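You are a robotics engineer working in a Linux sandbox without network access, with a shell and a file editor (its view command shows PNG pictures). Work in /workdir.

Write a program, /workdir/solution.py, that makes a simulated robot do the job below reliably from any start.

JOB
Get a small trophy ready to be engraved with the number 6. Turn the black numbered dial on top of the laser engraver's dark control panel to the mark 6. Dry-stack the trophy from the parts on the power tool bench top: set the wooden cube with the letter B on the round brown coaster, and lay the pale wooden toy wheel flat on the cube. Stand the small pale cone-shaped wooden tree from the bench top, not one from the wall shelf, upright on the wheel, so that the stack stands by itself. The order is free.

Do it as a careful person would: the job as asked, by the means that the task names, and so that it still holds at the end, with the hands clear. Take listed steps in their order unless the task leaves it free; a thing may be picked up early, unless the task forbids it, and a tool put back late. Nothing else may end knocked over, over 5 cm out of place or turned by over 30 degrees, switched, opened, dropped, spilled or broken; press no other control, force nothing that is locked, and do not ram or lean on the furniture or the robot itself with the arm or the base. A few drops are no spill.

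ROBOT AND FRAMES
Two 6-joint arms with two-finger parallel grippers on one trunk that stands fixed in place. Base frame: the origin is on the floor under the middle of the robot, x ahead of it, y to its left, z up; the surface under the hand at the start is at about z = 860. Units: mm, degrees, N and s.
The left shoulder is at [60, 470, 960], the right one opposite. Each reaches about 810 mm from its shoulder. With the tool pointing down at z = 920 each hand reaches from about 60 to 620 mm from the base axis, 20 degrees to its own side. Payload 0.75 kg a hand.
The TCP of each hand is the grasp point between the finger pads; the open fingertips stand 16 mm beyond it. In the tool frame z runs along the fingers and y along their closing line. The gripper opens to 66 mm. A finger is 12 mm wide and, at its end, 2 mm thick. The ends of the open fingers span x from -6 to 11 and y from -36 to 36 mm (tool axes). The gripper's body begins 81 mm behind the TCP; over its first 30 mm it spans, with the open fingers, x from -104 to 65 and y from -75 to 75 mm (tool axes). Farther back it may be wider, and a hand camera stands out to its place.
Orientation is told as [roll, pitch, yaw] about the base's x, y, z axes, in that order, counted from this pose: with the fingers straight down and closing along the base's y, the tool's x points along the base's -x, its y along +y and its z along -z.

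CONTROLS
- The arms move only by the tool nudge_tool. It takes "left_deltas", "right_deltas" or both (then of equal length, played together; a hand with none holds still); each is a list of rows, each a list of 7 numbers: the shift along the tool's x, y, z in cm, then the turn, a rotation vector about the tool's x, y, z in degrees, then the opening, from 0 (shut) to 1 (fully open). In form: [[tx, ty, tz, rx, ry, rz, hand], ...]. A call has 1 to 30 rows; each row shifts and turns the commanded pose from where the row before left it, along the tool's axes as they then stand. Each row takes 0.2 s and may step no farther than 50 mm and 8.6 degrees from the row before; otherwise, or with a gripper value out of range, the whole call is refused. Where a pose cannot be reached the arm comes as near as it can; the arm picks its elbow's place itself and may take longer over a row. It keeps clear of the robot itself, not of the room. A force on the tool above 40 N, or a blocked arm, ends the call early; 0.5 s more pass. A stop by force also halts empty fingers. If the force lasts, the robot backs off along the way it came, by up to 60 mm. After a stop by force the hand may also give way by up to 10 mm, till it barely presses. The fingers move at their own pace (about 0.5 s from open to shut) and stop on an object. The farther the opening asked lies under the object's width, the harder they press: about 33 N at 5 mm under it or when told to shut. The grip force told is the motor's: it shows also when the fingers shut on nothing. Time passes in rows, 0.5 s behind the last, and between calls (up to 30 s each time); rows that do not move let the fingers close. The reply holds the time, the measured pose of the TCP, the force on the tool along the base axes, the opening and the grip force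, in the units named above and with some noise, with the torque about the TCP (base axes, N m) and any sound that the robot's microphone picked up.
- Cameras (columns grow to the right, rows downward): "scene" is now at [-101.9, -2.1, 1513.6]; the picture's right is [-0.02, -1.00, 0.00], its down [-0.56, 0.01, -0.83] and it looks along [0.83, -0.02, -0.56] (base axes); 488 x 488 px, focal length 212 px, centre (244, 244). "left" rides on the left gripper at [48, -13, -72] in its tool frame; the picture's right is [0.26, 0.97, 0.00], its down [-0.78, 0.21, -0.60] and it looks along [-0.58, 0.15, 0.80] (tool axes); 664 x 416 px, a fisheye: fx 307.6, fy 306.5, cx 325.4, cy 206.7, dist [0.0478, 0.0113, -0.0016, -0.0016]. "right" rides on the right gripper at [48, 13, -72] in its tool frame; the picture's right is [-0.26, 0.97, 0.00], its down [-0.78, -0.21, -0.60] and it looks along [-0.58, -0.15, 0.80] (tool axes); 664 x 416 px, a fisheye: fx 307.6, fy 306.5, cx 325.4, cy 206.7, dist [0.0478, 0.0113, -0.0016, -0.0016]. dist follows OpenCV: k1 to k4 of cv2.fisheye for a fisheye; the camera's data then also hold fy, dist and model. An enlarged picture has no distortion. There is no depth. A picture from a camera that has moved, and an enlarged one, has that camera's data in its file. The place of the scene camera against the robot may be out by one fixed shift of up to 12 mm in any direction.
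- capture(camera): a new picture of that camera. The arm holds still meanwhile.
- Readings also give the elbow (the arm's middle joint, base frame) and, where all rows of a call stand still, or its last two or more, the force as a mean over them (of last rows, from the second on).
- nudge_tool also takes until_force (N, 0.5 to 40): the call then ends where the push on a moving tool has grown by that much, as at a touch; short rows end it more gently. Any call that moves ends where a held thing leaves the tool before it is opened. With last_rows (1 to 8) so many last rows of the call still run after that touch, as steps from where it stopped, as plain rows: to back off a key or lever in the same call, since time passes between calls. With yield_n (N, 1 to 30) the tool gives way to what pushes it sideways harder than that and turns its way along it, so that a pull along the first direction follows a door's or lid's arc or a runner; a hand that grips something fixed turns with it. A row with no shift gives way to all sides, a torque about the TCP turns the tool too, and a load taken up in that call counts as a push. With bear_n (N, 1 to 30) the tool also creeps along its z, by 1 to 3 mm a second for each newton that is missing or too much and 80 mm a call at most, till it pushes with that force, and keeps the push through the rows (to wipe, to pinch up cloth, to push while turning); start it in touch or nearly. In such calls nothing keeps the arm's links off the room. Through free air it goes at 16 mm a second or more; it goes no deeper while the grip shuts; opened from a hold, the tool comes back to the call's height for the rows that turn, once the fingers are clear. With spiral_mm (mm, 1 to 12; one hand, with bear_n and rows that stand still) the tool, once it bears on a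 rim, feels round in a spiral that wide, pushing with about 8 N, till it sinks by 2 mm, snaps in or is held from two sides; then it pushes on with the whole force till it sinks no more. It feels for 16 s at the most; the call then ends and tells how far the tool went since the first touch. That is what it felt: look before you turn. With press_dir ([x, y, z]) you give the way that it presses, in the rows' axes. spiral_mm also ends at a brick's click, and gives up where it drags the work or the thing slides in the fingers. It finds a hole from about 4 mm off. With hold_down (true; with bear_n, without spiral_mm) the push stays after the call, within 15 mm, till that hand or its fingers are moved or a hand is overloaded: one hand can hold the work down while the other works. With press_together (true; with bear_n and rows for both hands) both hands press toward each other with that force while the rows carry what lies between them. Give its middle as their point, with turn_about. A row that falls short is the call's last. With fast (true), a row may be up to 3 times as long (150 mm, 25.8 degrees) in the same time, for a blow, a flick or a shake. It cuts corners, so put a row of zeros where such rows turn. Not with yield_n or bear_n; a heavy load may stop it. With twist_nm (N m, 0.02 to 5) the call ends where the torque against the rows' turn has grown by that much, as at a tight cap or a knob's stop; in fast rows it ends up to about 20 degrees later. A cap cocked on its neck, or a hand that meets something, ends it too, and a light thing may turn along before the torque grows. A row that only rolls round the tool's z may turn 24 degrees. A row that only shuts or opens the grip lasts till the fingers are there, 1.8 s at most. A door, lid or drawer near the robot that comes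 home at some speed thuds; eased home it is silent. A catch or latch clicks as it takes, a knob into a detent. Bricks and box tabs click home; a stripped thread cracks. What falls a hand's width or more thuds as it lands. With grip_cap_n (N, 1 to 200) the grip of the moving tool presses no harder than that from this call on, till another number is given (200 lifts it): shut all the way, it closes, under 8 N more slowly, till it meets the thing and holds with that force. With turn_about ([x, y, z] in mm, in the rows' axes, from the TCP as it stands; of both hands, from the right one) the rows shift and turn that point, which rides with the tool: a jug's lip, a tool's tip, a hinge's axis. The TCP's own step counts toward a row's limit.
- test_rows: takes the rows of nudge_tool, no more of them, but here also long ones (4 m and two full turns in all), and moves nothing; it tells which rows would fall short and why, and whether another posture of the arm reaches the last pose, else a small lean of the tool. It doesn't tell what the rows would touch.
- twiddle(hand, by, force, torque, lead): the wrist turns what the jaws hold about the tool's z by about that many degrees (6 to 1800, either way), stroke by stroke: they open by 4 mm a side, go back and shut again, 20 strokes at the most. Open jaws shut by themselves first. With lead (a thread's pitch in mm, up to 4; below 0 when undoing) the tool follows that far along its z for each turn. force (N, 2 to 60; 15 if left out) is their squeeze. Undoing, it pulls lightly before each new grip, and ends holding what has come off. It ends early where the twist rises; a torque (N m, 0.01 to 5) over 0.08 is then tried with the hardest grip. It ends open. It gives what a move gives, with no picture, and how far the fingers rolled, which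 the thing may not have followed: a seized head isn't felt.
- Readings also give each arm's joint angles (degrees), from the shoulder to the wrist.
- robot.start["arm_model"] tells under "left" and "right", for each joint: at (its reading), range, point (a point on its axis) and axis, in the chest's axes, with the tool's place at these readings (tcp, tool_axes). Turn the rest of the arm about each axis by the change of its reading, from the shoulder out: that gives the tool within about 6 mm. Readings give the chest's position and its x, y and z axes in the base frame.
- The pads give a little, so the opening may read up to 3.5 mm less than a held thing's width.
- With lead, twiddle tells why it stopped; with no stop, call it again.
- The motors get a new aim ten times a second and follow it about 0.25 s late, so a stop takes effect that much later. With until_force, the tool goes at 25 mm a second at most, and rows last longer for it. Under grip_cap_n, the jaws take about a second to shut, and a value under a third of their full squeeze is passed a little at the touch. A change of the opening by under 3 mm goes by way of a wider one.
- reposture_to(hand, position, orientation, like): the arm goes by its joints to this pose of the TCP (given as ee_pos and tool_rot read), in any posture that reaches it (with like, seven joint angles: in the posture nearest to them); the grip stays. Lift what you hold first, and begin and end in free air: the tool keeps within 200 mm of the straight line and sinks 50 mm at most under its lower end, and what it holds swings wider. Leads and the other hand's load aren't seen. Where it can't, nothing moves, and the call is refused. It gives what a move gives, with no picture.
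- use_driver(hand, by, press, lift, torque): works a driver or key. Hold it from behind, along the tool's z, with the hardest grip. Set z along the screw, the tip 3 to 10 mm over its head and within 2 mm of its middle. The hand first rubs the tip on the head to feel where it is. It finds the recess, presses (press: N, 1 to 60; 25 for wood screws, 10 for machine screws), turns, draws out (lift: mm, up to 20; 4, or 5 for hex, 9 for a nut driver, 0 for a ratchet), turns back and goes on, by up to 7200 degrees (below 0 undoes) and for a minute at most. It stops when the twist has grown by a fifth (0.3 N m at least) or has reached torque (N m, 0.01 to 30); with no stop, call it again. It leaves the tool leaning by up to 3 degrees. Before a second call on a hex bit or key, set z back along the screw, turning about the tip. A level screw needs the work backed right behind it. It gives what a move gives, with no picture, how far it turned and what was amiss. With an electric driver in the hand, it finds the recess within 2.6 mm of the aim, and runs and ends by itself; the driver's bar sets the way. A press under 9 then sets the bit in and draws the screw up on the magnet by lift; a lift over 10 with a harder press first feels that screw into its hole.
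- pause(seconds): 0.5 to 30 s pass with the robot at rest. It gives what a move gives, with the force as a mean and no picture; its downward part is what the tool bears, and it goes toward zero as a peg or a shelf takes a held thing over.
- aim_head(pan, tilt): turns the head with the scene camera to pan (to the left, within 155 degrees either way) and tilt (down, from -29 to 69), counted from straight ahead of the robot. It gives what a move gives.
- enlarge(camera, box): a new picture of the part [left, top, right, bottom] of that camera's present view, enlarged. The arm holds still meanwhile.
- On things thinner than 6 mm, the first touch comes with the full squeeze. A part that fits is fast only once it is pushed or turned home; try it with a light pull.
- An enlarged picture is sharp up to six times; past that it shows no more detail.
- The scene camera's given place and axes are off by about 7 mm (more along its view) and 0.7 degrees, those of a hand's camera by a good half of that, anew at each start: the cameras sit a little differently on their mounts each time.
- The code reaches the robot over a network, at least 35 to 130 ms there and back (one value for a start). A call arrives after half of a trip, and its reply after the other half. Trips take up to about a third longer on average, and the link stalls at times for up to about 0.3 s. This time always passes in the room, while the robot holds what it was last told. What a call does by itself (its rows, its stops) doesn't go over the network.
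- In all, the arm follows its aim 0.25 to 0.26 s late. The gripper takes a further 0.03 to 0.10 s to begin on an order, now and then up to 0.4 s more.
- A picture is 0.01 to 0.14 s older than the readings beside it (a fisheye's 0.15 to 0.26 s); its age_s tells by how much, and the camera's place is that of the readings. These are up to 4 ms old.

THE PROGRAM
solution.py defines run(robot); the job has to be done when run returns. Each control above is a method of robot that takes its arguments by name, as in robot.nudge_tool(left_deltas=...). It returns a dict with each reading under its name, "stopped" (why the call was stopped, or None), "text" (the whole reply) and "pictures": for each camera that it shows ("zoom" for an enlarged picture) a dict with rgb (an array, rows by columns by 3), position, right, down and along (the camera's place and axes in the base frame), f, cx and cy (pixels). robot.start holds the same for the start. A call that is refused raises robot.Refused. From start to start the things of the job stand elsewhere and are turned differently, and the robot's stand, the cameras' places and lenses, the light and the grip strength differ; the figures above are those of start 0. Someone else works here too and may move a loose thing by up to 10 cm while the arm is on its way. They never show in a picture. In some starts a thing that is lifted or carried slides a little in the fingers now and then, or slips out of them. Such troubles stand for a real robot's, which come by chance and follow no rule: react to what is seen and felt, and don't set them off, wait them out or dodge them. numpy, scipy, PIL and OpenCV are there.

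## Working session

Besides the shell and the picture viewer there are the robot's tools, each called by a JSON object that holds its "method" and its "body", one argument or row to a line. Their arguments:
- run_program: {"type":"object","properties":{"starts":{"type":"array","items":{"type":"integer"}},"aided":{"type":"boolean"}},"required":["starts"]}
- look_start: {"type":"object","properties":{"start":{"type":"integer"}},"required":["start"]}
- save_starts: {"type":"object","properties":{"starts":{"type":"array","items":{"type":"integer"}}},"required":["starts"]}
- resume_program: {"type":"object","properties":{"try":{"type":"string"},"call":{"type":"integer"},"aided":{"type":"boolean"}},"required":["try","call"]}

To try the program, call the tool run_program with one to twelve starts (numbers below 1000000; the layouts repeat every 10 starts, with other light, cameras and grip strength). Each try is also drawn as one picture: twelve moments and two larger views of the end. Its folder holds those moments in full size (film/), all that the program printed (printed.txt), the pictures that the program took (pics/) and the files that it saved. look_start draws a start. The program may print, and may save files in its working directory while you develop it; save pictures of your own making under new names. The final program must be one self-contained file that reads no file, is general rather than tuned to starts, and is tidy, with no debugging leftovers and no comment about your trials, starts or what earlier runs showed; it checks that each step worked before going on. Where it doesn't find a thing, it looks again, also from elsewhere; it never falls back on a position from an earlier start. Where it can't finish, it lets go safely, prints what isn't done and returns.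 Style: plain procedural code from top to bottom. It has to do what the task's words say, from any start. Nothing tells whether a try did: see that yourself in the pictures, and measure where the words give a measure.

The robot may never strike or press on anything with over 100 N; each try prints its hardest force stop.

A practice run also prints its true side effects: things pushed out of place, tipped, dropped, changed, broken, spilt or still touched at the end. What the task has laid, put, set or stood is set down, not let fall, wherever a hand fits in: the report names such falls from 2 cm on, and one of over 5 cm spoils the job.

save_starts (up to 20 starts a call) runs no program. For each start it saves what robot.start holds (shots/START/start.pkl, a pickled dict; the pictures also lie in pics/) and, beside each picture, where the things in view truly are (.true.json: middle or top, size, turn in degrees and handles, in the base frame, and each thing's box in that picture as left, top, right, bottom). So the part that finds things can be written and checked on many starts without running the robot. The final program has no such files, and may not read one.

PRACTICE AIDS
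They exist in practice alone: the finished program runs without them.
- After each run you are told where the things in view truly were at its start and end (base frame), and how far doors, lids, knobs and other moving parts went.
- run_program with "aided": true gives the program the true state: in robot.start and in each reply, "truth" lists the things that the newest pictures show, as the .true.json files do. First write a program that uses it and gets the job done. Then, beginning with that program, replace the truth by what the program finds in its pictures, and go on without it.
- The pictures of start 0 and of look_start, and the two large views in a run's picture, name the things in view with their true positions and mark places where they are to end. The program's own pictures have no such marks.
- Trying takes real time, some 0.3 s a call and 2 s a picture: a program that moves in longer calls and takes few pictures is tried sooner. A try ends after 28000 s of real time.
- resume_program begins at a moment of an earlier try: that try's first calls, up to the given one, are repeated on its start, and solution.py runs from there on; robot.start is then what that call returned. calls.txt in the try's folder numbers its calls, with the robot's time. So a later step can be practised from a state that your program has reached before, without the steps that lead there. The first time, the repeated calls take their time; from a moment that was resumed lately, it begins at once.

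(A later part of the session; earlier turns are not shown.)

{"method": "run_program", "body": {
  "starts": [50,51,55,58],
  "aided": true
}}

```text
start 50: the program ran to its end; ended at 546 s after 238 calls; force stops 0; side effects: wheel tipped; wheel was dropped, not set down; picture: runs/015_start50/film.png
truly, at the start (base frame, mm): laser engraver numeral dial middle [560.0, 130.0, 1064.0], turned to 90.0 degrees (shut 0.0, open 270.0); letter block middle [371.0, 67.0, 880.0], turned -112.0 degrees; coaster middle [451.0, -79.0, 867.0], turned -107.0 degrees; toy wheel middle [350.0, -100.0, 867.0], turned 90.0 degrees; turned tree middle [380.0, -220.0, 911.0], turned 90.0 degrees; laser engraver lid middle [546.0, 400.0, 1041.0], turned to -0.0 degrees (shut 0.0, open 92.0); battery pack release button middle [385.0, -395.0, 882.0], turned to -0.0 degrees (shut 0.0, open 12.0); battery pack middle [440.0, -400.0, 886.0], turned -95.0 degrees; battery pack middle [468.0, -580.0, 897.0], turned -139.0 degrees; laser engraver mode dial middle [386.0, 130.0, 960.0], turned to -0.0 degrees (shut 0.0, open 90.0); cordless drill middle [580.0, -610.0, 897.0], turned -83.0 degrees; cordless drill trigger middle [588.0, -613.0, 897.0], slid to -0.0 (shut 0.0, open 8.0)
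truly, at the end (base frame, mm): laser engraver numeral dial middle [560.0, 130.0, 1064.0], turned to 90.0 degrees (shut 0.0, open 270.0); letter block middle [452.0, -82.0, 894.0], turned 165.0 degrees; coaster middle [452.0, -79.0, 867.0], turned -106.0 degrees; toy wheel middle [178.0, 49.0, 53.0], turned -62.0 degrees; turned tree middle [380.0, -220.0, 911.0], turned 90.0 degrees; laser engraver mode dial middle [386.0, 130.0, 960.0], turned to -0.0 degrees (shut 0.0, open 90.0); battery pack release button middle [385.0, -395.0, 882.0], turned to -0.0 degrees (shut 0.0, open 12.0); battery pack middle [440.0, -400.0, 886.0], turned -95.0 degrees; battery pack middle [468.0, -580.0, 897.0], turned -139.0 degrees; laser engraver lid middle [546.0, 400.0, 1041.0], turned to -0.0 degrees (shut 0.0, open 92.0); power tool bench second upper drawer middle [475.0, 100.0, 732.0], slid to 0.0 (shut 0.0, open 336.0); cordless drill middle [580.0, -610.0, 897.0], turned -83.0 degrees; cordless drill trigger middle [588.0, -613.0, 897.0], slid to -0.0 (shut 0.0, open 8.0)
truly, parts that move: laser engraver numeral dial turns from 0 (shut) to 270 (open) degrees: 90 at the start, 90 to 90 on the way, 90 at the end; laser engraver lid turns from 0 (shut) to 92 (open) degrees: -0 at the start, -0 to -0 on the way, -0 at the end; battery pack release button turns from 0 (shut) to 12 (open) degrees: -0 at the start, -0 to -0 on the way, -0 at the end; laser engraver mode dial turns from 0 (shut) to 90 (open) degrees: -0 at the start, -0 to -0 on the way, -0 at the end; cordless drill trigger slides from 0 (shut) to 8 (open) mm: -0 at the start, -0 to -0 on the way, -0 at the end; laser engraver start button slides from 0 (shut) to 4 (open) mm: -0 at the start, -0 to -0 on the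 way, -0 at the end; laser engraver stop button slides from 0 (shut) to 4 (open) mm: -0 at the start, -0 to -0 on the way, -0 at the end; power tool bench second upper drawer slides from 0 (shut) to 336 (open) mm: 0 at the start, 0 to 0 on the way, 0 at the end
The wheel is not where it was seen.
No grip takes the wheel to the stack.
Not done: stack the wheel, stack the tree.
calls 238 real 1420

start 51: the program ran to its end; ended at 312 s after 144 calls; force stops 0; side effects: wheel tipped; wheel on the floor; wheel was dropped, not set down; wheel doesn't lie flat; picture: runs/015_start51/film.png
truly, at the start (base frame, mm): laser engraver numeral dial middle [560.0, 180.0, 1064.0], turned to 90.0 degrees (shut 0.0, open 270.0); letter block middle [309.0, 55.0, 880.0], turned -25.0 degrees; coaster middle [458.0, -7.0, 867.0], turned -18.0 degrees; toy wheel middle [350.0, -50.0, 867.0], turned 90.0 degrees; turned tree middle [380.0, -170.0, 911.0], turned 90.0 degrees; laser engraver lid middle [546.0, 450.0, 1041.0], turned to -0.0 degrees (shut 0.0, open 92.0); battery pack release button middle [385.0, -345.0, 882.0], turned to -0.0 degrees (shut 0.0, open 12.0); battery pack middle [468.0, -530.0, 897.0], turned -139.0 degrees; laser engraver start button middle [450.0, 200.0, 1054.0], slid to -0.0 (shut 0.0, open 4.0); battery pack middle [440.0, -350.0, 886.0], turned -95.0 degrees; laser engraver stop button middle [450.0, 160.0, 1054.0], slid to -0.0 (shut 0.0, open 4.0); laser engraver mode dial middle [386.0, 180.0, 960.0], turned to -0.0 degrees (shut 0.0, open 90.0); cordless drill trigger middle [588.0, -563.0, 897.0], slid to -0.0 (shut 0.0, open 8.0); cordless drill middle [580.0, -560.0, 897.0], turned -83.0 degrees
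truly, at the end (base frame, mm): laser engraver numeral dial middle [560.0, 180.0, 1064.0], turned to 90.0 degrees (shut 0.0, open 270.0); letter block middle [465.0, -2.0, 894.0], turned -61.0 degrees; coaster middle [458.0, -7.0, 867.0], turned -18.0 degrees; toy wheel middle [222.0, -990.0, 24.0], turned -99.0 degrees; turned tree middle [384.0, -175.0, 911.0], turned 99.0 degrees; laser engraver lid middle [546.0, 450.0, 1041.0], turned to -0.0 degrees (shut 0.0, open 92.0); battery pack release button middle [385.0, -345.0, 882.0], turned to -0.0 degrees (shut 0.0, open 12.0); battery pack middle [468.0, -530.0, 897.0], turned -139.0 degrees; laser engraver start button middle [450.0, 200.0, 1054.0], slid to -0.0 (shut 0.0, open 4.0); battery pack middle [440.0, -350.0, 886.0], turned -95.0 degrees; laser engraver stop button middle [450.0, 160.0, 1054.0], slid to -0.0 (shut 0.0, open 4.0); laser engraver mode dial middle [386.0, 180.0, 960.0], turned to -0.0 degrees (shut 0.0, open 90.0); cordless drill trigger middle [588.0, -563.0, 897.0], slid to -0.0 (shut 0.0, open 8.0); cordless drill middle [580.0, -560.0, 897.0], turned -83.0 degrees
truly, parts that move: laser engraver numeral dial turns from 0 (shut) to 270 (open) degrees: 90 at the start, 90 to 90 on the way, 90 at the end; laser engraver lid turns from 0 (shut) to 92 (open) degrees: -0 at the start, -0 to -0 on the way, -0 at the end; battery pack release button turns from 0 (shut) to 12 (open) degrees: -0 at the start, -0 to -0 on the way, -0 at the end; laser engraver start button slides from 0 (shut) to 4 (open) mm: -0 at the start, -0 to -0 on the way, -0 at the end; laser engraver stop button slides from 0 (shut) to 4 (open) mm: -0 at the start, -0 to -0 on the way, -0 at the end; laser engraver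 mode dial turns from 0 (shut) to 90 (open) degrees: -0 at the start, -0 to -0 on the way, -0 at the end; cordless drill trigger slides from 0 (shut) to 8 (open) mm: -0 at the start, -0 to -0 on the way, -0 at the end; power tool bench second upper drawer slides from 0 (shut) to 336 (open) mm: 0 at the start, 0 to 0 on the way, 0 at the end
The right arm was stopped: stopped in row 18 (right hand): the held thing left the tool; the commanded pose is now the measured one
No grip takes the wheel to the stack.
Not done: stack the wheel, stack the tree.
calls 144 real 802

start 55: the program ran to its end; ended at 1355 s after 533 calls; force stops 4, the hardest at 40 N; side effects: wheel tipped; engraver stop was pressed out of turn; wheel was dropped, not set down; wheel doesn't lie flat; picture: runs/015_start55/film.png
truly, at the start (base frame, mm): laser engraver numeral dial middle [610.0, 180.0, 1064.0], turned to 90.0 degrees (shut 0.0, open 270.0); letter block middle [373.0, 42.0, 880.0], turned -67.0 degrees; coaster middle [587.0, -51.0, 867.0], turned 155.0 degrees; toy wheel middle [400.0, -50.0, 867.0], turned 90.0 degrees; turned tree middle [430.0, -170.0, 911.0], turned 90.0 degrees; laser engraver lid middle [596.0, 450.0, 1041.0], turned to -0.0 degrees (shut 0.0, open 92.0); battery pack release button middle [435.0, -345.0, 882.0], turned to -0.0 degrees (shut 0.0, open 12.0); battery pack middle [518.0, -530.0, 897.0], turned -139.0 degrees; laser engraver start button middle [500.0, 200.0, 1054.0], slid to -0.0 (shut 0.0, open 4.0); battery pack middle [490.0, -350.0, 886.0], turned -95.0 degrees; laser engraver mode dial middle [436.0, 180.0, 960.0], turned to -0.0 degrees (shut 0.0, open 90.0); laser engraver stop button middle [500.0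, 160.0, 1054.0], slid to -0.0 (shut 0.0, open 4.0); cordless drill trigger middle [638.0, -563.0, 897.0], slid to -0.0 (shut 0.0, open 8.0); cordless drill middle [630.0, -560.0, 897.0], turned -83.0 degrees
truly, at the end (base frame, mm): laser engraver numeral dial middle [610.0, 180.0, 1064.0], turned to 90.0 degrees (shut 0.0, open 270.0); letter block middle [590.0, -50.0, 894.0], turned 151.0 degrees; coaster middle [587.0, -51.0, 867.0], turned 155.0 degrees; toy wheel middle [560.0, -32.0, 898.0], turned 61.0 degrees; turned tree middle [430.0, -170.0, 911.0], turned 90.0 degrees; laser engraver lid middle [596.0, 450.0, 1041.0], turned to -0.0 degrees (shut 0.0, open 92.0); battery pack release button middle [435.0, -345.0, 882.0], turned to -0.0 degrees (shut 0.0, open 12.0); battery pack middle [518.0, -530.0, 897.0], turned -139.0 degrees; battery pack middle [490.0, -350.0, 886.0], turned -95.0 degrees; laser engraver start button middle [500.0, 200.0, 1054.0], slid to -0.0 (shut 0.0, open 4.0); laser engraver mode dial middle [436.0, 180.0, 960.0], turned to -0.0 degrees (shut 0.0, open 90.0); laser engraver stop button middle [500.0, 160.0, 1054.0], slid to -0.0 (shut 0.0, open 4.0); cordless drill trigger middle [638.0, -563.0, 897.0], slid to -0.0 (shut 0.0, open 8.0); cordless drill middle [630.0, -560.0, 897.0], turned -83.0 degrees
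truly, parts that move: laser engraver numeral dial turns from 0 (shut) to 270 (open) degrees: 90 at the start, 90 to 90 on the way, 90 at the end; laser engraver lid turns from 0 (shut) to 92 (open) degrees: -0 at the start, -0 to -0 on the way, -0 at the end; battery pack release button turns from 0 (shut) to 12 (open) degrees: -0 at the start, -0 to -0 on the way, -0 at the end; laser engraver start button slides from 0 (shut) to 4 (open) mm: -0 at the start, -0 to -0 on the way, -0 at the end; laser engraver mode dial turns from 0 (shut) to 90 (open) degrees: -0 at the start, -0 to -0 on the way, -0 at the end; laser engraver stop button slides from 0 (shut) to 4 (open) mm: -0 at the start, -0 to -0 on the way, -0 at the end; cordless drill trigger slides from 0 (shut) to 8 (open) mm: -0 at the start, -0 to -0 on the way, -0 at the end; power tool bench second upper drawer slides from 0 (shut) to 336 (open) mm: 0 at the start, 0 to 0 on the way, 0 at the end
The cube is not where it was seen.
The left arm has no clear way.
The left arm has no clear way.
The left arm was stopped: stopped in row 8 (left hand): the force on the tool passed its limit at 40 N (the readings are from after the stop); the commanded pose is now the measured one
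The wheel is not where it was seen.
The wheel is not where it was seen.
The wheel is not where it was seen.
The right arm has no clear way.
The wheel is not where it was seen.
The wheel is not where it was seen.
The wheel is not where it was seen.
The wheel is not where it was seen.
The left arm was stopped: stopped in row 10 (left hand): the force on the tool passed its limit at 40 N (the readings are from after the stop); the commanded pose is now the measured one
The wheel is not where it was seen.
The wheel is not where it was seen.
The left arm was stopped: stopped in row 11 (left hand): the force on the tool passed its limit at 40 N (the readings are from after the stop); the commanded pose is now the measured one
The wheel is not where it was seen.
The wheel is not where it was seen.
The wheel is not where it was seen.
The wheel is not where it was seen.
The wheel is not where it was seen.
The wheel is not where it was seen.
The wheel is not where it was seen.
The left arm was stopped: stopped in row 10 (left hand): the force on the tool passed its limit at 40 N (the readings are from after the stop); the commanded pose is now the measured one
The wheel is not where it was seen.
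The wheel is not where it was seen.
The wheel is not where it was seen.
Not done: stack the wheel, stack the tree.
calls 533 real 3194

start 58: the program ran to its end; ended at 90 s after 45 calls; force stops 0; side effects: cube tipped; picture: runs/015_start58/film.png
truly, at the start (base frame, mm): laser engraver numeral dial middle [560.0, 230.0, 1064.0], turned to 90.0 degrees (shut 0.0, open 270.0); letter block middle [380.0, 91.0, 880.0], turned 129.0 degrees; coaster middle [511.0, 39.0, 867.0], turned -142.0 degrees; toy wheel middle [350.0, 0.0, 867.0], turned 90.0 degrees; turned tree middle [380.0, -120.0, 911.0], turned 90.0 degrees; laser engraver lid middle [546.0, 500.0, 1041.0], turned to -0.0 degrees (shut 0.0, open 92.0); laser engraver start button middle [450.0, 250.0, 1054.0], slid to -0.0 (shut 0.0, open 4.0); battery pack middle [468.0, -480.0, 897.0], turned -139.0 degrees; laser engraver stop button middle [450.0, 210.0, 1054.0], slid to -0.0 (shut 0.0, open 4.0); laser engraver mode dial middle [386.0, 230.0, 960.0], turned to -0.0 degrees (shut 0.0, open 90.0); battery pack release button middle [385.0, -295.0, 882.0], turned to -0.0 degrees (shut 0.0, open 12.0); battery pack middle [440.0, -300.0, 886.0], turned -95.0 degrees; cordless drill trigger middle [588.0, -513.0, 897.0], slid to -0.0 (shut 0.0, open 8.0); cordless drill middle [580.0, -510.0, 897.0], turned -83.0 degrees
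truly, at the end (base frame, mm): laser engraver numeral dial middle [560.0, 230.0, 1064.0], turned to 90.0 degrees (shut 0.0, open 270.0); letter block middle [527.0, 117.0, 880.0], turned 163.0 degrees; coaster middle [511.0, 39.0, 867.0], turned -142.0 degrees; toy wheel middle [350.0, 0.0, 867.0], turned 90.0 degrees; turned tree middle [380.0, -120.0, 911.0], turned 90.0 degrees; laser engraver lid middle [546.0, 500.0, 1041.0], turned to -0.0 degrees (shut 0.0, open 92.0); laser engraver start button middle [450.0, 250.0, 1054.0], slid to -0.0 (shut 0.0, open 4.0); battery pack middle [468.0, -480.0, 897.0], turned -139.0 degrees; laser engraver stop button middle [450.0, 210.0, 1054.0], slid to -0.0 (shut 0.0, open 4.0); laser engraver mode dial middle [386.0, 230.0, 960.0], turned to -0.0 degrees (shut 0.0, open 90.0); battery pack release button middle [385.0, -295.0, 882.0], turned to -0.0 degrees (shut 0.0, open 12.0); battery pack middle [440.0, -300.0, 886.0], turned -95.0 degrees; cordless drill trigger middle [588.0, -513.0, 897.0], slid to -0.0 (shut 0.0, open 8.0); cordless drill middle [580.0, -510.0, 897.0], turned -83.0 degrees
truly, parts that move: laser engraver numeral dial turns from 0 (shut) to 270 (open) degrees: 90 at the start, 90 to 90 on the way, 90 at the end; laser engraver lid turns from 0 (shut) to 92 (open) degrees: -0 at the start, -0 to -0 on the way, -0 at the end; laser engraver start button slides from 0 (shut) to 4 (open) mm: -0 at the start, -0 to -0 on the way, -0 at the end; laser engraver stop button slides from 0 (shut) to 4 (open) mm: -0 at the start, -0 to -0 on the way, -0 at the end; laser engraver mode dial turns from 0 (shut) to 90 (open) degrees: -0 at the start, -0 to -0 on the way, -0 at the end; battery pack release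 button turns from 0 (shut) to 12 (open) degrees: -0 at the start, -0 to -0 on the way, -0 at the end; cordless drill trigger slides from 0 (shut) to 8 (open) mm: -0 at the start, -0 to -0 on the way, -0 at the end; power tool bench second upper drawer slides from 0 (shut) to 336 (open) mm: 0 at the start, 0 to 0 on the way, 0 at the end
No grip takes the cube to the stack.
Not done: stack the cube, stack the wheel, stack the tree.
calls 45 real 237
```

```bash
cd /workdir && sh dev/build.sh && wc -l solution.py final.py && ls && ls dev && cat lg.sh && cat dev/build.sh
```

```text
  1360 solution.py
  1317 final.py
  2677 total
__pycache__
dev
final.py
lg.sh
mont.py
pics
runs
shots
solution.py
start0
v1.py
v1_logged.py
v2.py
v3.py
an0.py
an1.py
an2.py
an3.py
an4.py
an5.py
an6.py
base0.py
build.sh
dbg.py
e1.py
e2.py
e3.py
e4.py
e5.py
e6.py
e7.py
fake.py
harness.py
logger.py
mounts.pkl
s0_head.py
s1_vision.py
s2_arm.py
s3_survey.py
s4_plan.py
s5_job.py
t1.py
t10.py
t11.py
t2.py
t3.py
t4.py
t5.py
t6.py
t7.py
t8.py
t9.py
v2
worlds.pkl
# compact view of a run's log: lg.sh RUN [grep -v pattern]
sed -E "s/\('(dial|block|aster|wheel| tree)', /(/g; s/\.0([],)])/\1/g; s/ +/ /g; s/\[ /[/g; s/, /,/g; s/ True / /; s/ at \[/ @[/" /workdir/runs/$1/log.txt
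cd /workdir/dev; cat s0_head.py s1_vision.py s2_arm.py s3_survey.py s4_plan.py s5_job.py > ../final.py
if [ "$1" = final ]; then cp ../final.py ../solution.py; elif [ "$1" = drop ]; then (cat ../final.py logger.py; echo "$2"; cat harness.py) > ../solution.py; else cat ../final.py logger.py > ../solution.py; fi; python3 -m py_compile ../solution.py
```

```bash
cd /workdir && cat dev/s0_head.py dev/s1_vision.py
```

```text
"""Turn the engraver's dial to 6 and stack cube, wheel and tree on the coaster.

The head camera maps the bench and finds the parts by fitting their outlines.
Each hand finds its true pose in that map by matching its own picture to the
bench's grain, since the motors' readings are off by millimetres and degrees.
Lengths are in mm, angles in degrees, poses are 4 x 4 matrices.
"""
from functools import cache
from itertools import islice, product

import cv2
import numpy as np
from scipy.spatial.transform import Rotation

BENCH_Z = 860.0
PANEL_Z = BENCH_Z + 190.0
MAP_LOW, MAP_HIGH = (210, -470), (860, 470)
STACK = ["coaster", "cube", "wheel", "tree"]
HEIGHT = {"coaster": 14.0, "cube": 40.0, "wheel": 14.0, "tree": 102.0}

# Round parts as (radius, height) from the foot up, and the circles that show on them.
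PROFILE = {
    "coaster": [(43.5, 0), (44.7, 1.5), (44.7, 12.5), (43.5, 14)],
    "wheel": [(20.9, 0), (23.7, 2.8), (23.7, 10.9), (20.9, 14)],
    "tree": [(26, 0), (26, 8.4), (16.5, 30), (22, 30), (11, 53.2), (15.8, 53.2), (6, 75.6), (9.5, 75.6), (0.5, 102)],
    "knob": [(7, 0), (7, 14), (15.3, 14), (15.3, 20.5), (13.5, 22)],
}
CIRCLES = {
    "coaster": [(44.7, 1.5), (44.7, 12.5), (36.7, 14)],
    "wheel": [(23.7, 2.8), (23.7, 10.9), (20.9, 14), (16.8, 14), (7, 14), (2.7, 14)],
    "tree": [(26, 0), (26, 8.4), (22, 30), (15.8, 53.2), (9.5, 75.6)],
    "knob": [(7, 0), (15.3, 14), (15.3, 20.5)],
}

# Bodies to keep clear of, as (x, y, bottom, top, half length, half width, rounding) in each thing's frame.
# The engraver's frame lies at the foot of its dial.
SOLIDS = {
    "coaster": [(0, 0, 0, 14, 0, 0, 45)],
    "cube": [(0, 0, 0, 40, 18, 18, 2)],
    "wheel": [(0, 0, 0, 14, 0, 0, 24)],
    "tree": [(0, 0, 0, 15, 0, 0, 26), (0, 0, 15, 45, 0, 0, 22), (0, 0, 45, 70, 0, 0, 16), (0, 0, 70, 102, 0, 0, 8)],
    "panel": [(15, 250, -190, 0, 175, 300, 0), (-174, 0, -108, -72, 14, 18, 0), (-180, 270, -32, -12, 22, 70, 0),
              (-110, 0, 0, 10, 0, 20, 13)],
    "knob": [(0, 0, 0, 24, 0, 0, 16)],
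}
CLUTTER_HEIGHT = 75.0
GOOD_FIT = {"coaster": 0.35, "cube": 0.33, "wheel": 0.35, "tree": 0.3, "panel": 0.3, "knob": 0.4}
OFF_CENTRE = 11.0

# The tilts at which a part may be found, most likely first: it may have fallen over or lean on the stack.
REST_TILTS = {"cube": [0, 90, 25, 45], "wheel": [0, 20, 90, 45, 70], "tree": [0, 104, 85, 20]}

# The cube's letter in cells of 2 mm. It is painted on the top, and upright on the side that its foot points to.
LETTER = np.array([[cell == "#" for cell in row] for row in [
    ".............",
    ".#########...",
    ".##########..",
    ".###....###..",
    ".###....###..",
    ".##########..",
    ".#########...",
    ".###....###..",
    ".###.....###.",
    ".###.....###.",
    ".###########.",
    ".##########..",
    "............."]])
CUBE_FACES = [(0, 0, 0), (90, 0, 0), (180, 0, 0), (-90, 0, 0), (0, 90, 0), (0, -90, 0)]

# The dial's marks lie 30 degrees apart, clockwise, with the middle of the scale toward the display.
MARK_STEP, MIDDLE_MARK, WANTED_MARK = 30.0, 4.5, 6

# The arm: link lengths, and how far each joint rests from its aim when it last went down or up in angle.
# The shoulder's lag grows with the reach.
UPPER_ARM, FOREARM, HAND = 305.9, 300.0, 199.7
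JOINT_LAG = np.array([[0.1, 0.1, 0.6, 0.15, 0.45, 0.2], [-0.1, -0.35, -0.05, -0.15, -0.05, -0.2]])
SHOULDER_LAG_PER_MM = np.array([0.0049, 0.0015])
# With the elbow bent less than this, the joints' friction alone can read as a force that stops a move.
STRETCHED = 40.0
OPEN_WIDTH = 66.0

# How far from a thing the hand stops to look, and how high over a goal. Risks that call for a detour or rule a move out.
LOOK_FROM, HOVER = 60.0, 20.0
AWKWARD, BLOCKED = 9.0, 1000.0
ROUNDS = 24

# One open finger in the tool frame: its outline as the hand camera sees it, and its hull.
FINGER_EDGE = [(-13.3, 36.1, -20), (-1.4, 32.9, 15.4), (8.5, 33.2, 15.8), (14.8, 46.5, -15)]
FINGER_HULL = [(-2, 32.5, 16), (9, 32.5, 16), (9, 35, 16), (-2, 35, 16), (21, 57, -38), (21, 37, -38),
               (-23, 37, -50), (31, 39, -52), (31, 60, -52), (-28, 60, -55), (22, 39, -75), (-28, 39, -75)]

# Spheres (x, y, z, radius) round a finger, from its inner face, and round the rest of the hand, with a margin.
FINGER_BALLS = np.array([(3.5, 1.5, 11, 5.5), (2, 6, -3, 11), (1, 11, -20, 17), (-9, 15, -42, 18), (12, 15, -42, 18),
                         (-14, 16, -62, 19), (16, 16, -62, 19)])
HAND_BALLS = np.array([*[(0, y, -90, 28) for y in range(-60, 61, 30)], (52, -14, -84, 19), (52, 14, -84, 19),
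                       (-92, 0, -120, 38), (-50, 0, -128, 28), (0, 0, -125, 40), (0, 0, -165, 39)])

# How things are gripped: the height on the thing, how far along the tool that spot lies, the best tilt,
# the least and greatest tilt against the thing's own axis, and the width that the fingers then read.
GRIP_HEIGHT = {"cube": 22.0, "wheel": 9.5, "tree": 29.5, "knob": 18.0}
GRIP_DEPTH = {"cube": 7.0, "wheel": 11.0, "tree": 5.0, "knob": 10.0}
GRIP_TILT = {"cube": 25.0, "wheel": 20.0, "tree": 35.0, "knob": 25.0}
GRIP_TILTS = {"cube": (0, 180), "wheel": (0, 100), "tree": (20, 100), "knob": (0, 60)}
GRIP_WIDTH = {"cube": (34, 47), "wheel": (41, 51), "tree": (24, 54), "knob": (24, 36)}


# ---------------------------------------------------------------- poses and cameras

def frame(position=(0, 0, 0), turn=(0, 0, 0)):
    """Poses from positions and rotation vectors."""
    position, turn = np.broadcast_arrays(np.asarray(position, float), np.asarray(turn, float))
    pose = np.zeros(position.shape[:-1] + (4, 4))
    matrices = Rotation.from_rotvec(np.radians(turn).reshape(-1, 3)).as_matrix()
    pose[..., :3, :3] = matrices.reshape(position.shape + (3,))
    pose[..., :3, 3] = position
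    pose[..., 3, 3] = 1
    return pose


def turn_of(pose):
    return Rotation.from_matrix(pose[..., :3, :3]).as_rotvec(degrees=True)


def place_points(pose, points):
    return np.asarray(points, float) @ np.swapaxes(pose[..., :3, :3], -1, -2) + pose[..., None, :3, 3]


def shifted(pose, by):
    return frame(by) @ pose


def lifted(pose, height):
    return shifted(pose, (0, 0, height))


def backed(pose, length):
    return pose @ frame((0, 0, -length))


def offset(pose, change, pivot):
    """The pose shifted, and turned about a pivot, by six numbers along the base's axes."""
    return frame(change[..., :3] + pivot, change[..., 3:]) @ shifted(pose, -pivot)


def turned(pose, pivot, angles):
    """The pose turned about the upright line through a pivot."""
    return offset(pose, np.multiply.outer(angles, np.eye(6)[5]), pivot)


def middle_of(name, pose):
    return pose[:3, 3] + pose[:3, 2] * min(HEIGHT.get(name, 0) / 2, 35)


def is_upright(pose):
    return pose[2, 2] > 0.99


def shows_turn(name, pose):
    """Whether a turn about the upright changes how a thing looks."""
    return name not in PROFILE or not is_upright(pose)


def distance(one, other):
    return np.linalg.norm((one - other)[..., :3, 3], axis=-1)


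def heading(vector):
    return np.degrees(np.arctan2(vector[..., 1], vector[..., 0]))


def wrap(angle, period=360.0):
    return (angle + period / 2) % period - period / 2


def as_view(picture):
    pose = frame(picture["position"])
    pose[:3, :3] = np.transpose([picture["right"], picture["down"], picture["along"]])
    return {"rgb": np.asarray(picture["rgb"], np.uint8), "pose": pose, "dist": picture.get("dist"),
            "focal": np.array([picture["f"], picture.get("fy", picture["f"])]),
            "centre": np.array([picture["cx"], picture["cy"]]) - 0.5}


def project(view, points):
    local = (points - view["pose"][:3, 3]) @ view["pose"][:3, :3]
    if view["dist"] is None:
        scale = 1 / np.maximum(local[..., 2], 1e-3)
    else:
        radius = np.hypot(local[..., 0], local[..., 1]) + 1e-9
        angle = np.minimum(np.arctan2(radius, local[..., 2]), 1.5)
        scale = angle * np.polyval([*view["dist"][::-1], 1], angle ** 2) / radius
    return view["centre"] + view["focal"] * local[..., :2] * scale[..., None]


def rays(view, pixels):
    flat = (pixels - view["centre"]) / view["focal"]
    ahead = np.ones(flat.shape[:-1])
    if view["dist"] is not None:
        angle = radius = np.linalg.norm(flat, axis=-1) + 1e-9
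        for _ in range(6):
            angle = radius / np.polyval([*view["dist"][::-1], 1], angle ** 2)
        ahead = radius / np.tan(angle)
    local = np.concatenate([flat, ahead[..., None]], axis=-1)
    return (local / np.linalg.norm(local, axis=-1, keepdims=True)) @ view["pose"][:3, :3].T


def on_plane(view, pixels, z):
    way, eye = rays(view, pixels), view["pose"][:3, 3]
    return eye + way * ((z - eye[2]) / np.minimum(way[..., 2:], -1e-3))


def pixel_grid(shape):
    return np.dstack(np.meshgrid(np.arange(shape[1]), np.arange(shape[0]))).astype(float)


def sample(image, pixels):
    """The image's values at a 2-D array of pixel places; zero outside it."""
    return cv2.remap(image, np.clip(pixels, -9, 9999).astype(np.float32), None, cv2.INTER_LINEAR)


def blur(image, sigma):
    return cv2.GaussianBlur(image, (0, 0), sigma)


def grow(mask, pixels):
    """The mask widened by so many pixels, or narrowed if they are negative."""
    disc = cv2.getStructuringElement(cv2.MORPH_ELLIPSE, (2 * abs(pixels) + 1,) * 2)
    return (cv2.dilate if pixels > 0 else cv2.erode)(mask.astype(np.uint8), disc) > 0


def depth_in(mask):
    """How many pixels inside the mask each pixel lies."""
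    return cv2.distanceTransform(mask.astype(np.uint8), cv2.DIST_L2, 3)


def top_view(tiles, z):
    """Pictures from one place, joined into a view straight down on the plane z, at 1 mm a pixel."""
    eye = tiles[0]["pose"][:3, 3]
    view = {"pose": frame(eye, (180, 0, 0)), "dist": None,
            "focal": np.full(2, eye[2] - z), "centre": np.array([eye[0] - MAP_LOW[0], MAP_HIGH[1] - eye[1]])}
    points = on_plane(view, pixel_grid(np.subtract(MAP_HIGH, MAP_LOW)[::-1]), z)
    total, weights = 0, 1e-6
    for tile in tiles:
        pixels = project(tile, points)
        weight = np.minimum(pixels, np.array(tile["rgb"].shape[1::-1]) - 1 - pixels).min(-1).clip(0)
        total = total + sample(tile["rgb"], pixels) * weight[..., None]
        weights = weights + weight[..., None]
    view["rgb"] = (total / weights).astype(np.uint8)
    # The tint is the colour against the bench's, which fills the brightest third of the view.
    image = colours(view["rgb"], 1.5)
    warmth = image[..., 0] + image[..., 2]
    view["tint"] = image - np.median(image[warmth > np.percentile(warmth[weights[..., 0] > 1], 67)], 0)
    return view


def colours(rgb, sigma=0.8):
    """Brightness, redness and yellowness as logarithms, so that the light only adds to them."""
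    red, green, blue = np.log(blur(rgb.astype(np.float32), sigma) + 10).transpose(2, 0, 1)
    return np.dstack([(red + green + blue) / 3, red - green, green - blue])


def hull_mask(view, pixels):
    mask = np.zeros(view["rgb"].shape[:2], np.uint8)
    return cv2.fillConvexPoly(mask, cv2.convexHull(np.clip(pixels, -9999, 9999).astype(np.int32)), 1) > 0


def cover(view, poses):
    """Where these things show in the picture."""
    mask = np.zeros(view["rgb"].shape[:2], bool)
    ring = circle_edges(1, 0)[:, :2]
    for name, pose in poses.items():
        for x, y, bottom, top, length, width, rounding in SOLIDS[name]:
            rim = (x, y) + np.sign(ring + 1e-6) * (length, width) + ring * rounding
            points = [(*spot, z) for spot in rim for z in (bottom, top)]
            mask |= hull_mask(view, project(view, place_points(pose, points)))
    return mask


# ---------------------------------------------------------------- outlines and their fit

def line_edges(corners, closed=False, spacing=2.0):
    """Rows of point and direction along a chain of corners."""
    corners = np.asarray(corners, float)
    rows = []
    for start, end in zip(corners, np.roll(corners, -1, 0) if closed else corners[1:]):
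        length = np.linalg.norm(end - start)
        count = max(1, int(length / spacing))
        rows += [[*(start + (end - start) * (i + 0.5) / count), *((end - start) / length)] for i in range(count)]
    return np.array(rows)


def circle_edges(radius, z, x=0.0, y=0.0):
    angle = np.linspace(0, 2 * np.pi, int(12 + 2.5 * radius), endpoint=False)
    cos, sin = np.cos(angle), np.sin(angle)
    return np.column_stack([x + radius * cos, y + radius * sin, z + 0 * cos, -sin, cos, 0 * cos])


def box_edges(x0, x1, y0, y1, z, spacing=2.0):
    return line_edges([(x0, y0, z), (x1, y0, z), (x1, y1, z), (x0, y1, z)], True, spacing)


@cache
def skin(name):
    """Points along a part's edges, in its own frame."""
    if name == "cube":
        return np.vstack([box_edges(-20, 20, -20, 20, z) for z in (0, 40)])[:, :3]
    return np.vstack([circle_edges(radius, z) for radius, z in PROFILE[name]])[:, :3]


@cache
def cube_turns():
    """The 24 turns that leave the cube's outline as it is, four for each face that they bring to the top."""
    return np.array([frame((0, 0, 20), turn) @ frame((0, 0, -20), (0, 0, quarter))
                     for turn in CUBE_FACES for quarter in range(0, 360, 90)])


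def cube_edges(eye):
    """The borders of the faces that show, or of their paint, and the outline along the bevels."""
    rows = []
    for index, face in enumerate(cube_turns()):
        out, _, up = np.linalg.solve(face, [*eye, 1])[:3] - (18, 0, 40)
        outline, painted = (up > 0) != (up + out > 0), index < 8
        if painted and up > 0.2 * np.linalg.norm(eye):
            rows.append(line_edges(place_points(face, [(15.4, -15.4, 40), (15.4, 15.4, 40)])))
        if outline or up > 0 and not painted:
            rows.append(line_edges(place_points(face, [(18, -18, 40), (18, 18, 40)]), spacing=2 if outline else 4))
    return np.vstack(rows)


def round_edges(name, eye):
    rows = [circle_edges(radius, z) for radius, z in CIRCLES[name]]
    profile = PROFILE[name]
    for (r0, z0), (r1, z1) in zip(profile, profile[1:]):
        if z1 - z0 < 4:
            continue
        cos = (r0 + (r1 - r0) / (z1 - z0) * (eye[2] - z0)) / max(np.hypot(*eye[:2]), 1e-6)
        for side in (-1, 1) if abs(cos) < 1 else ():
            angle = np.arctan2(eye[1], eye[0]) + side * np.arccos(cos)
            rows.append(line_edges([(r * np.cos(angle), r * np.sin(angle), z) for r, z in [(r0, z0), (r1, z1)]]))
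    rows = np.vstack(rows)
    way = eye - rows[:, :3]
    sight = rows[:, :3] + np.arange(1.5, 90, 1.5)[:, None, None] * way / np.linalg.norm(way, axis=1)[:, None]
    radii, levels = np.transpose(profile)
    inside = np.hypot(sight[..., 0], sight[..., 1]) < np.interp(sight[..., 2], levels, radii, 0, 0) - 0.6
    return rows[~inside.any(0)]


def panel_edges():
    """The dial's plate, the display, the two buttons and the panel's sides, about the dial's foot."""
    return np.vstack([box_edges(-37, 37, -37, 37, 0), box_edges(94, 122, -37, 37, 0, 4),
                      box_edges(-160, 190, -50, 50, 0, 10),
                      circle_edges(11, 8, -110, 20), circle_edges(11, 8, -110, -20)])


def edges_of(name, eye):
    """The edges of a thing that show from the eye, both in the thing's own frame."""
    if name == "panel":
        return np.vstack([panel_edges(), round_edges("knob", eye)])
    if name == "fingers":
        return np.vstack([line_edges(np.multiply(FINGER_EDGE, (1, side, 1)), spacing=1.0) for side in (-1, 1)])
    return cube_edges(eye) if name == "cube" else round_edges(name, eye)


def edge_fields(view):
    """Edge strength and direction (as a doubled angle) at three degrees of blur."""
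    if "fields" not in view:
        image = colours(view["rgb"]) * np.float32([1, 3, 2])
        dx, dy = [cv2.Sobel(image, cv2.CV_32F, i, 1 - i, scale=1 / 8) for i in (1, 0)]
        xx, yy, xy = (dx * dx).sum(-1), (dy * dy).sum(-1), (dx * dy).sum(-1)
        field = np.dstack([yy - xx, -2 * xy]) / (cv2.dilate(xx + yy, np.ones((5, 5))) + 0.03 ** 2)[..., None]
        field[view.get("hidden", False)] = 0
        view["fields"] = [blur(field, 2.5), blur(field, 1.2), field]
    return view["fields"]


def open_edges(view, name, pose):
    """The thing's edges that lie in the picture and not behind anything known."""
    eye = np.linalg.solve(pose, view["pose"][:, 3])[:3]
    edges = edges_of(name, eye)
    seen = np.ones(view["rgb"].shape[:2], np.float32) - view.get("hidden", 0)
    return edges[sample(seen, project(view, place_points(pose, edges[:, :3]))[None])[0] > 0.99]


def edge_scores(view, field, edges, poses):
    """For each pose, how well the picture's edges run along the thing's: 1 at best, 0 by chance."""
    pixels = project(view, place_points(poses, edges[:, :3]))
    run = project(view, place_points(poses, edges[:, :3] + edges[:, 3:] * 0.5)) - pixels
    du, dv = run[..., 0], run[..., 1]
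    found = sample(field, pixels)
    return ((found[..., 0] * (du * du - dv * dv) + found[..., 1] * 2 * du * dv) / (du * du + dv * dv + 1e-9)).mean(1)


def fit(view, name, guess, spread, seeds=None):
    """The best pose near the guess and its score. Spread bounds three shifts and three turns."""
    random = np.random.default_rng(0)
    spread = np.asarray(spread, float)
    pivot = middle_of(name, guess)
    fields = edge_fields(view)
    count = int(np.clip(np.prod(1 + spread / 2), 200, 2500))
    changes = random.uniform(-1, 1, (count, 6)) * spread if seeds is None else seeds
    step = np.minimum(spread / 3, [2, 2, 2, 4, 4, 4])
    pose = guess
    for generation in range(21):
        if generation % 3 == 0:
            edges = open_edges(view, name, pose)
        if len(edges) < 25:
            return guess, 0.0
        scores = edge_scores(view, fields[min(generation // 5, 2)], edges, offset(guess, changes, pivot))
        doubt = 0.015 * ((changes / np.maximum(spread, 1e-6)) ** 2).sum(1)
        best = np.argsort(doubt - scores)[:24]
        pose, score = offset(guess, changes[best[0]], pivot), scores[best[0]]
        parent, one, other = changes[random.choice(best, (3, 120))]
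        noise = random.normal(size=(120, 6)) * step * 0.8 ** generation
        changes = np.vstack([changes[best], parent + (one - other) * random.uniform(0, 1.3, (120, 1)) + noise])
    return pose, float(score)


def cube_attitude(view, pose):
    """Of the cube's poses with this outline, the one whose two letters agree best with the picture."""
    options = pose @ cube_turns()
    faces = options[:, None] @ cube_turns()[[0, 4]]
    cells = np.pad((pixel_grid(LETTER.shape).reshape(-1, 2) - 6) * (2, -2), ((0, 0), (0, 1)), constant_values=40)
    points = place_points(faces.reshape(-1, 4, 4), cells)
    _, red, yellow = np.moveaxis(sample(colours(view["rgb"]), project(view, points)), -1, 0)
    warmth = red + yellow
    pattern, letter = warmth - warmth.mean(1, keepdims=True), LETTER.ravel() - LETTER.mean()
    likeness = pattern @ letter / (np.linalg.norm(pattern, axis=1) + 1) / np.linalg.norm(letter)
    sight = view["pose"][:3, 3] - points.mean(1)
    facing = (faces.reshape(-1, 4, 4)[:, :3, 2] * sight).sum(1) / np.linalg.norm(sight, axis=1)
    evidence = (2 * likeness + (warmth < -0.4).mean(1) - 1) * (facing * 4 - 0.5).clip(0, 1)
    return options[np.argmax(evidence.reshape(-1, 2).sum(1) + 0.25 * options[:, 2, 2])]
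```

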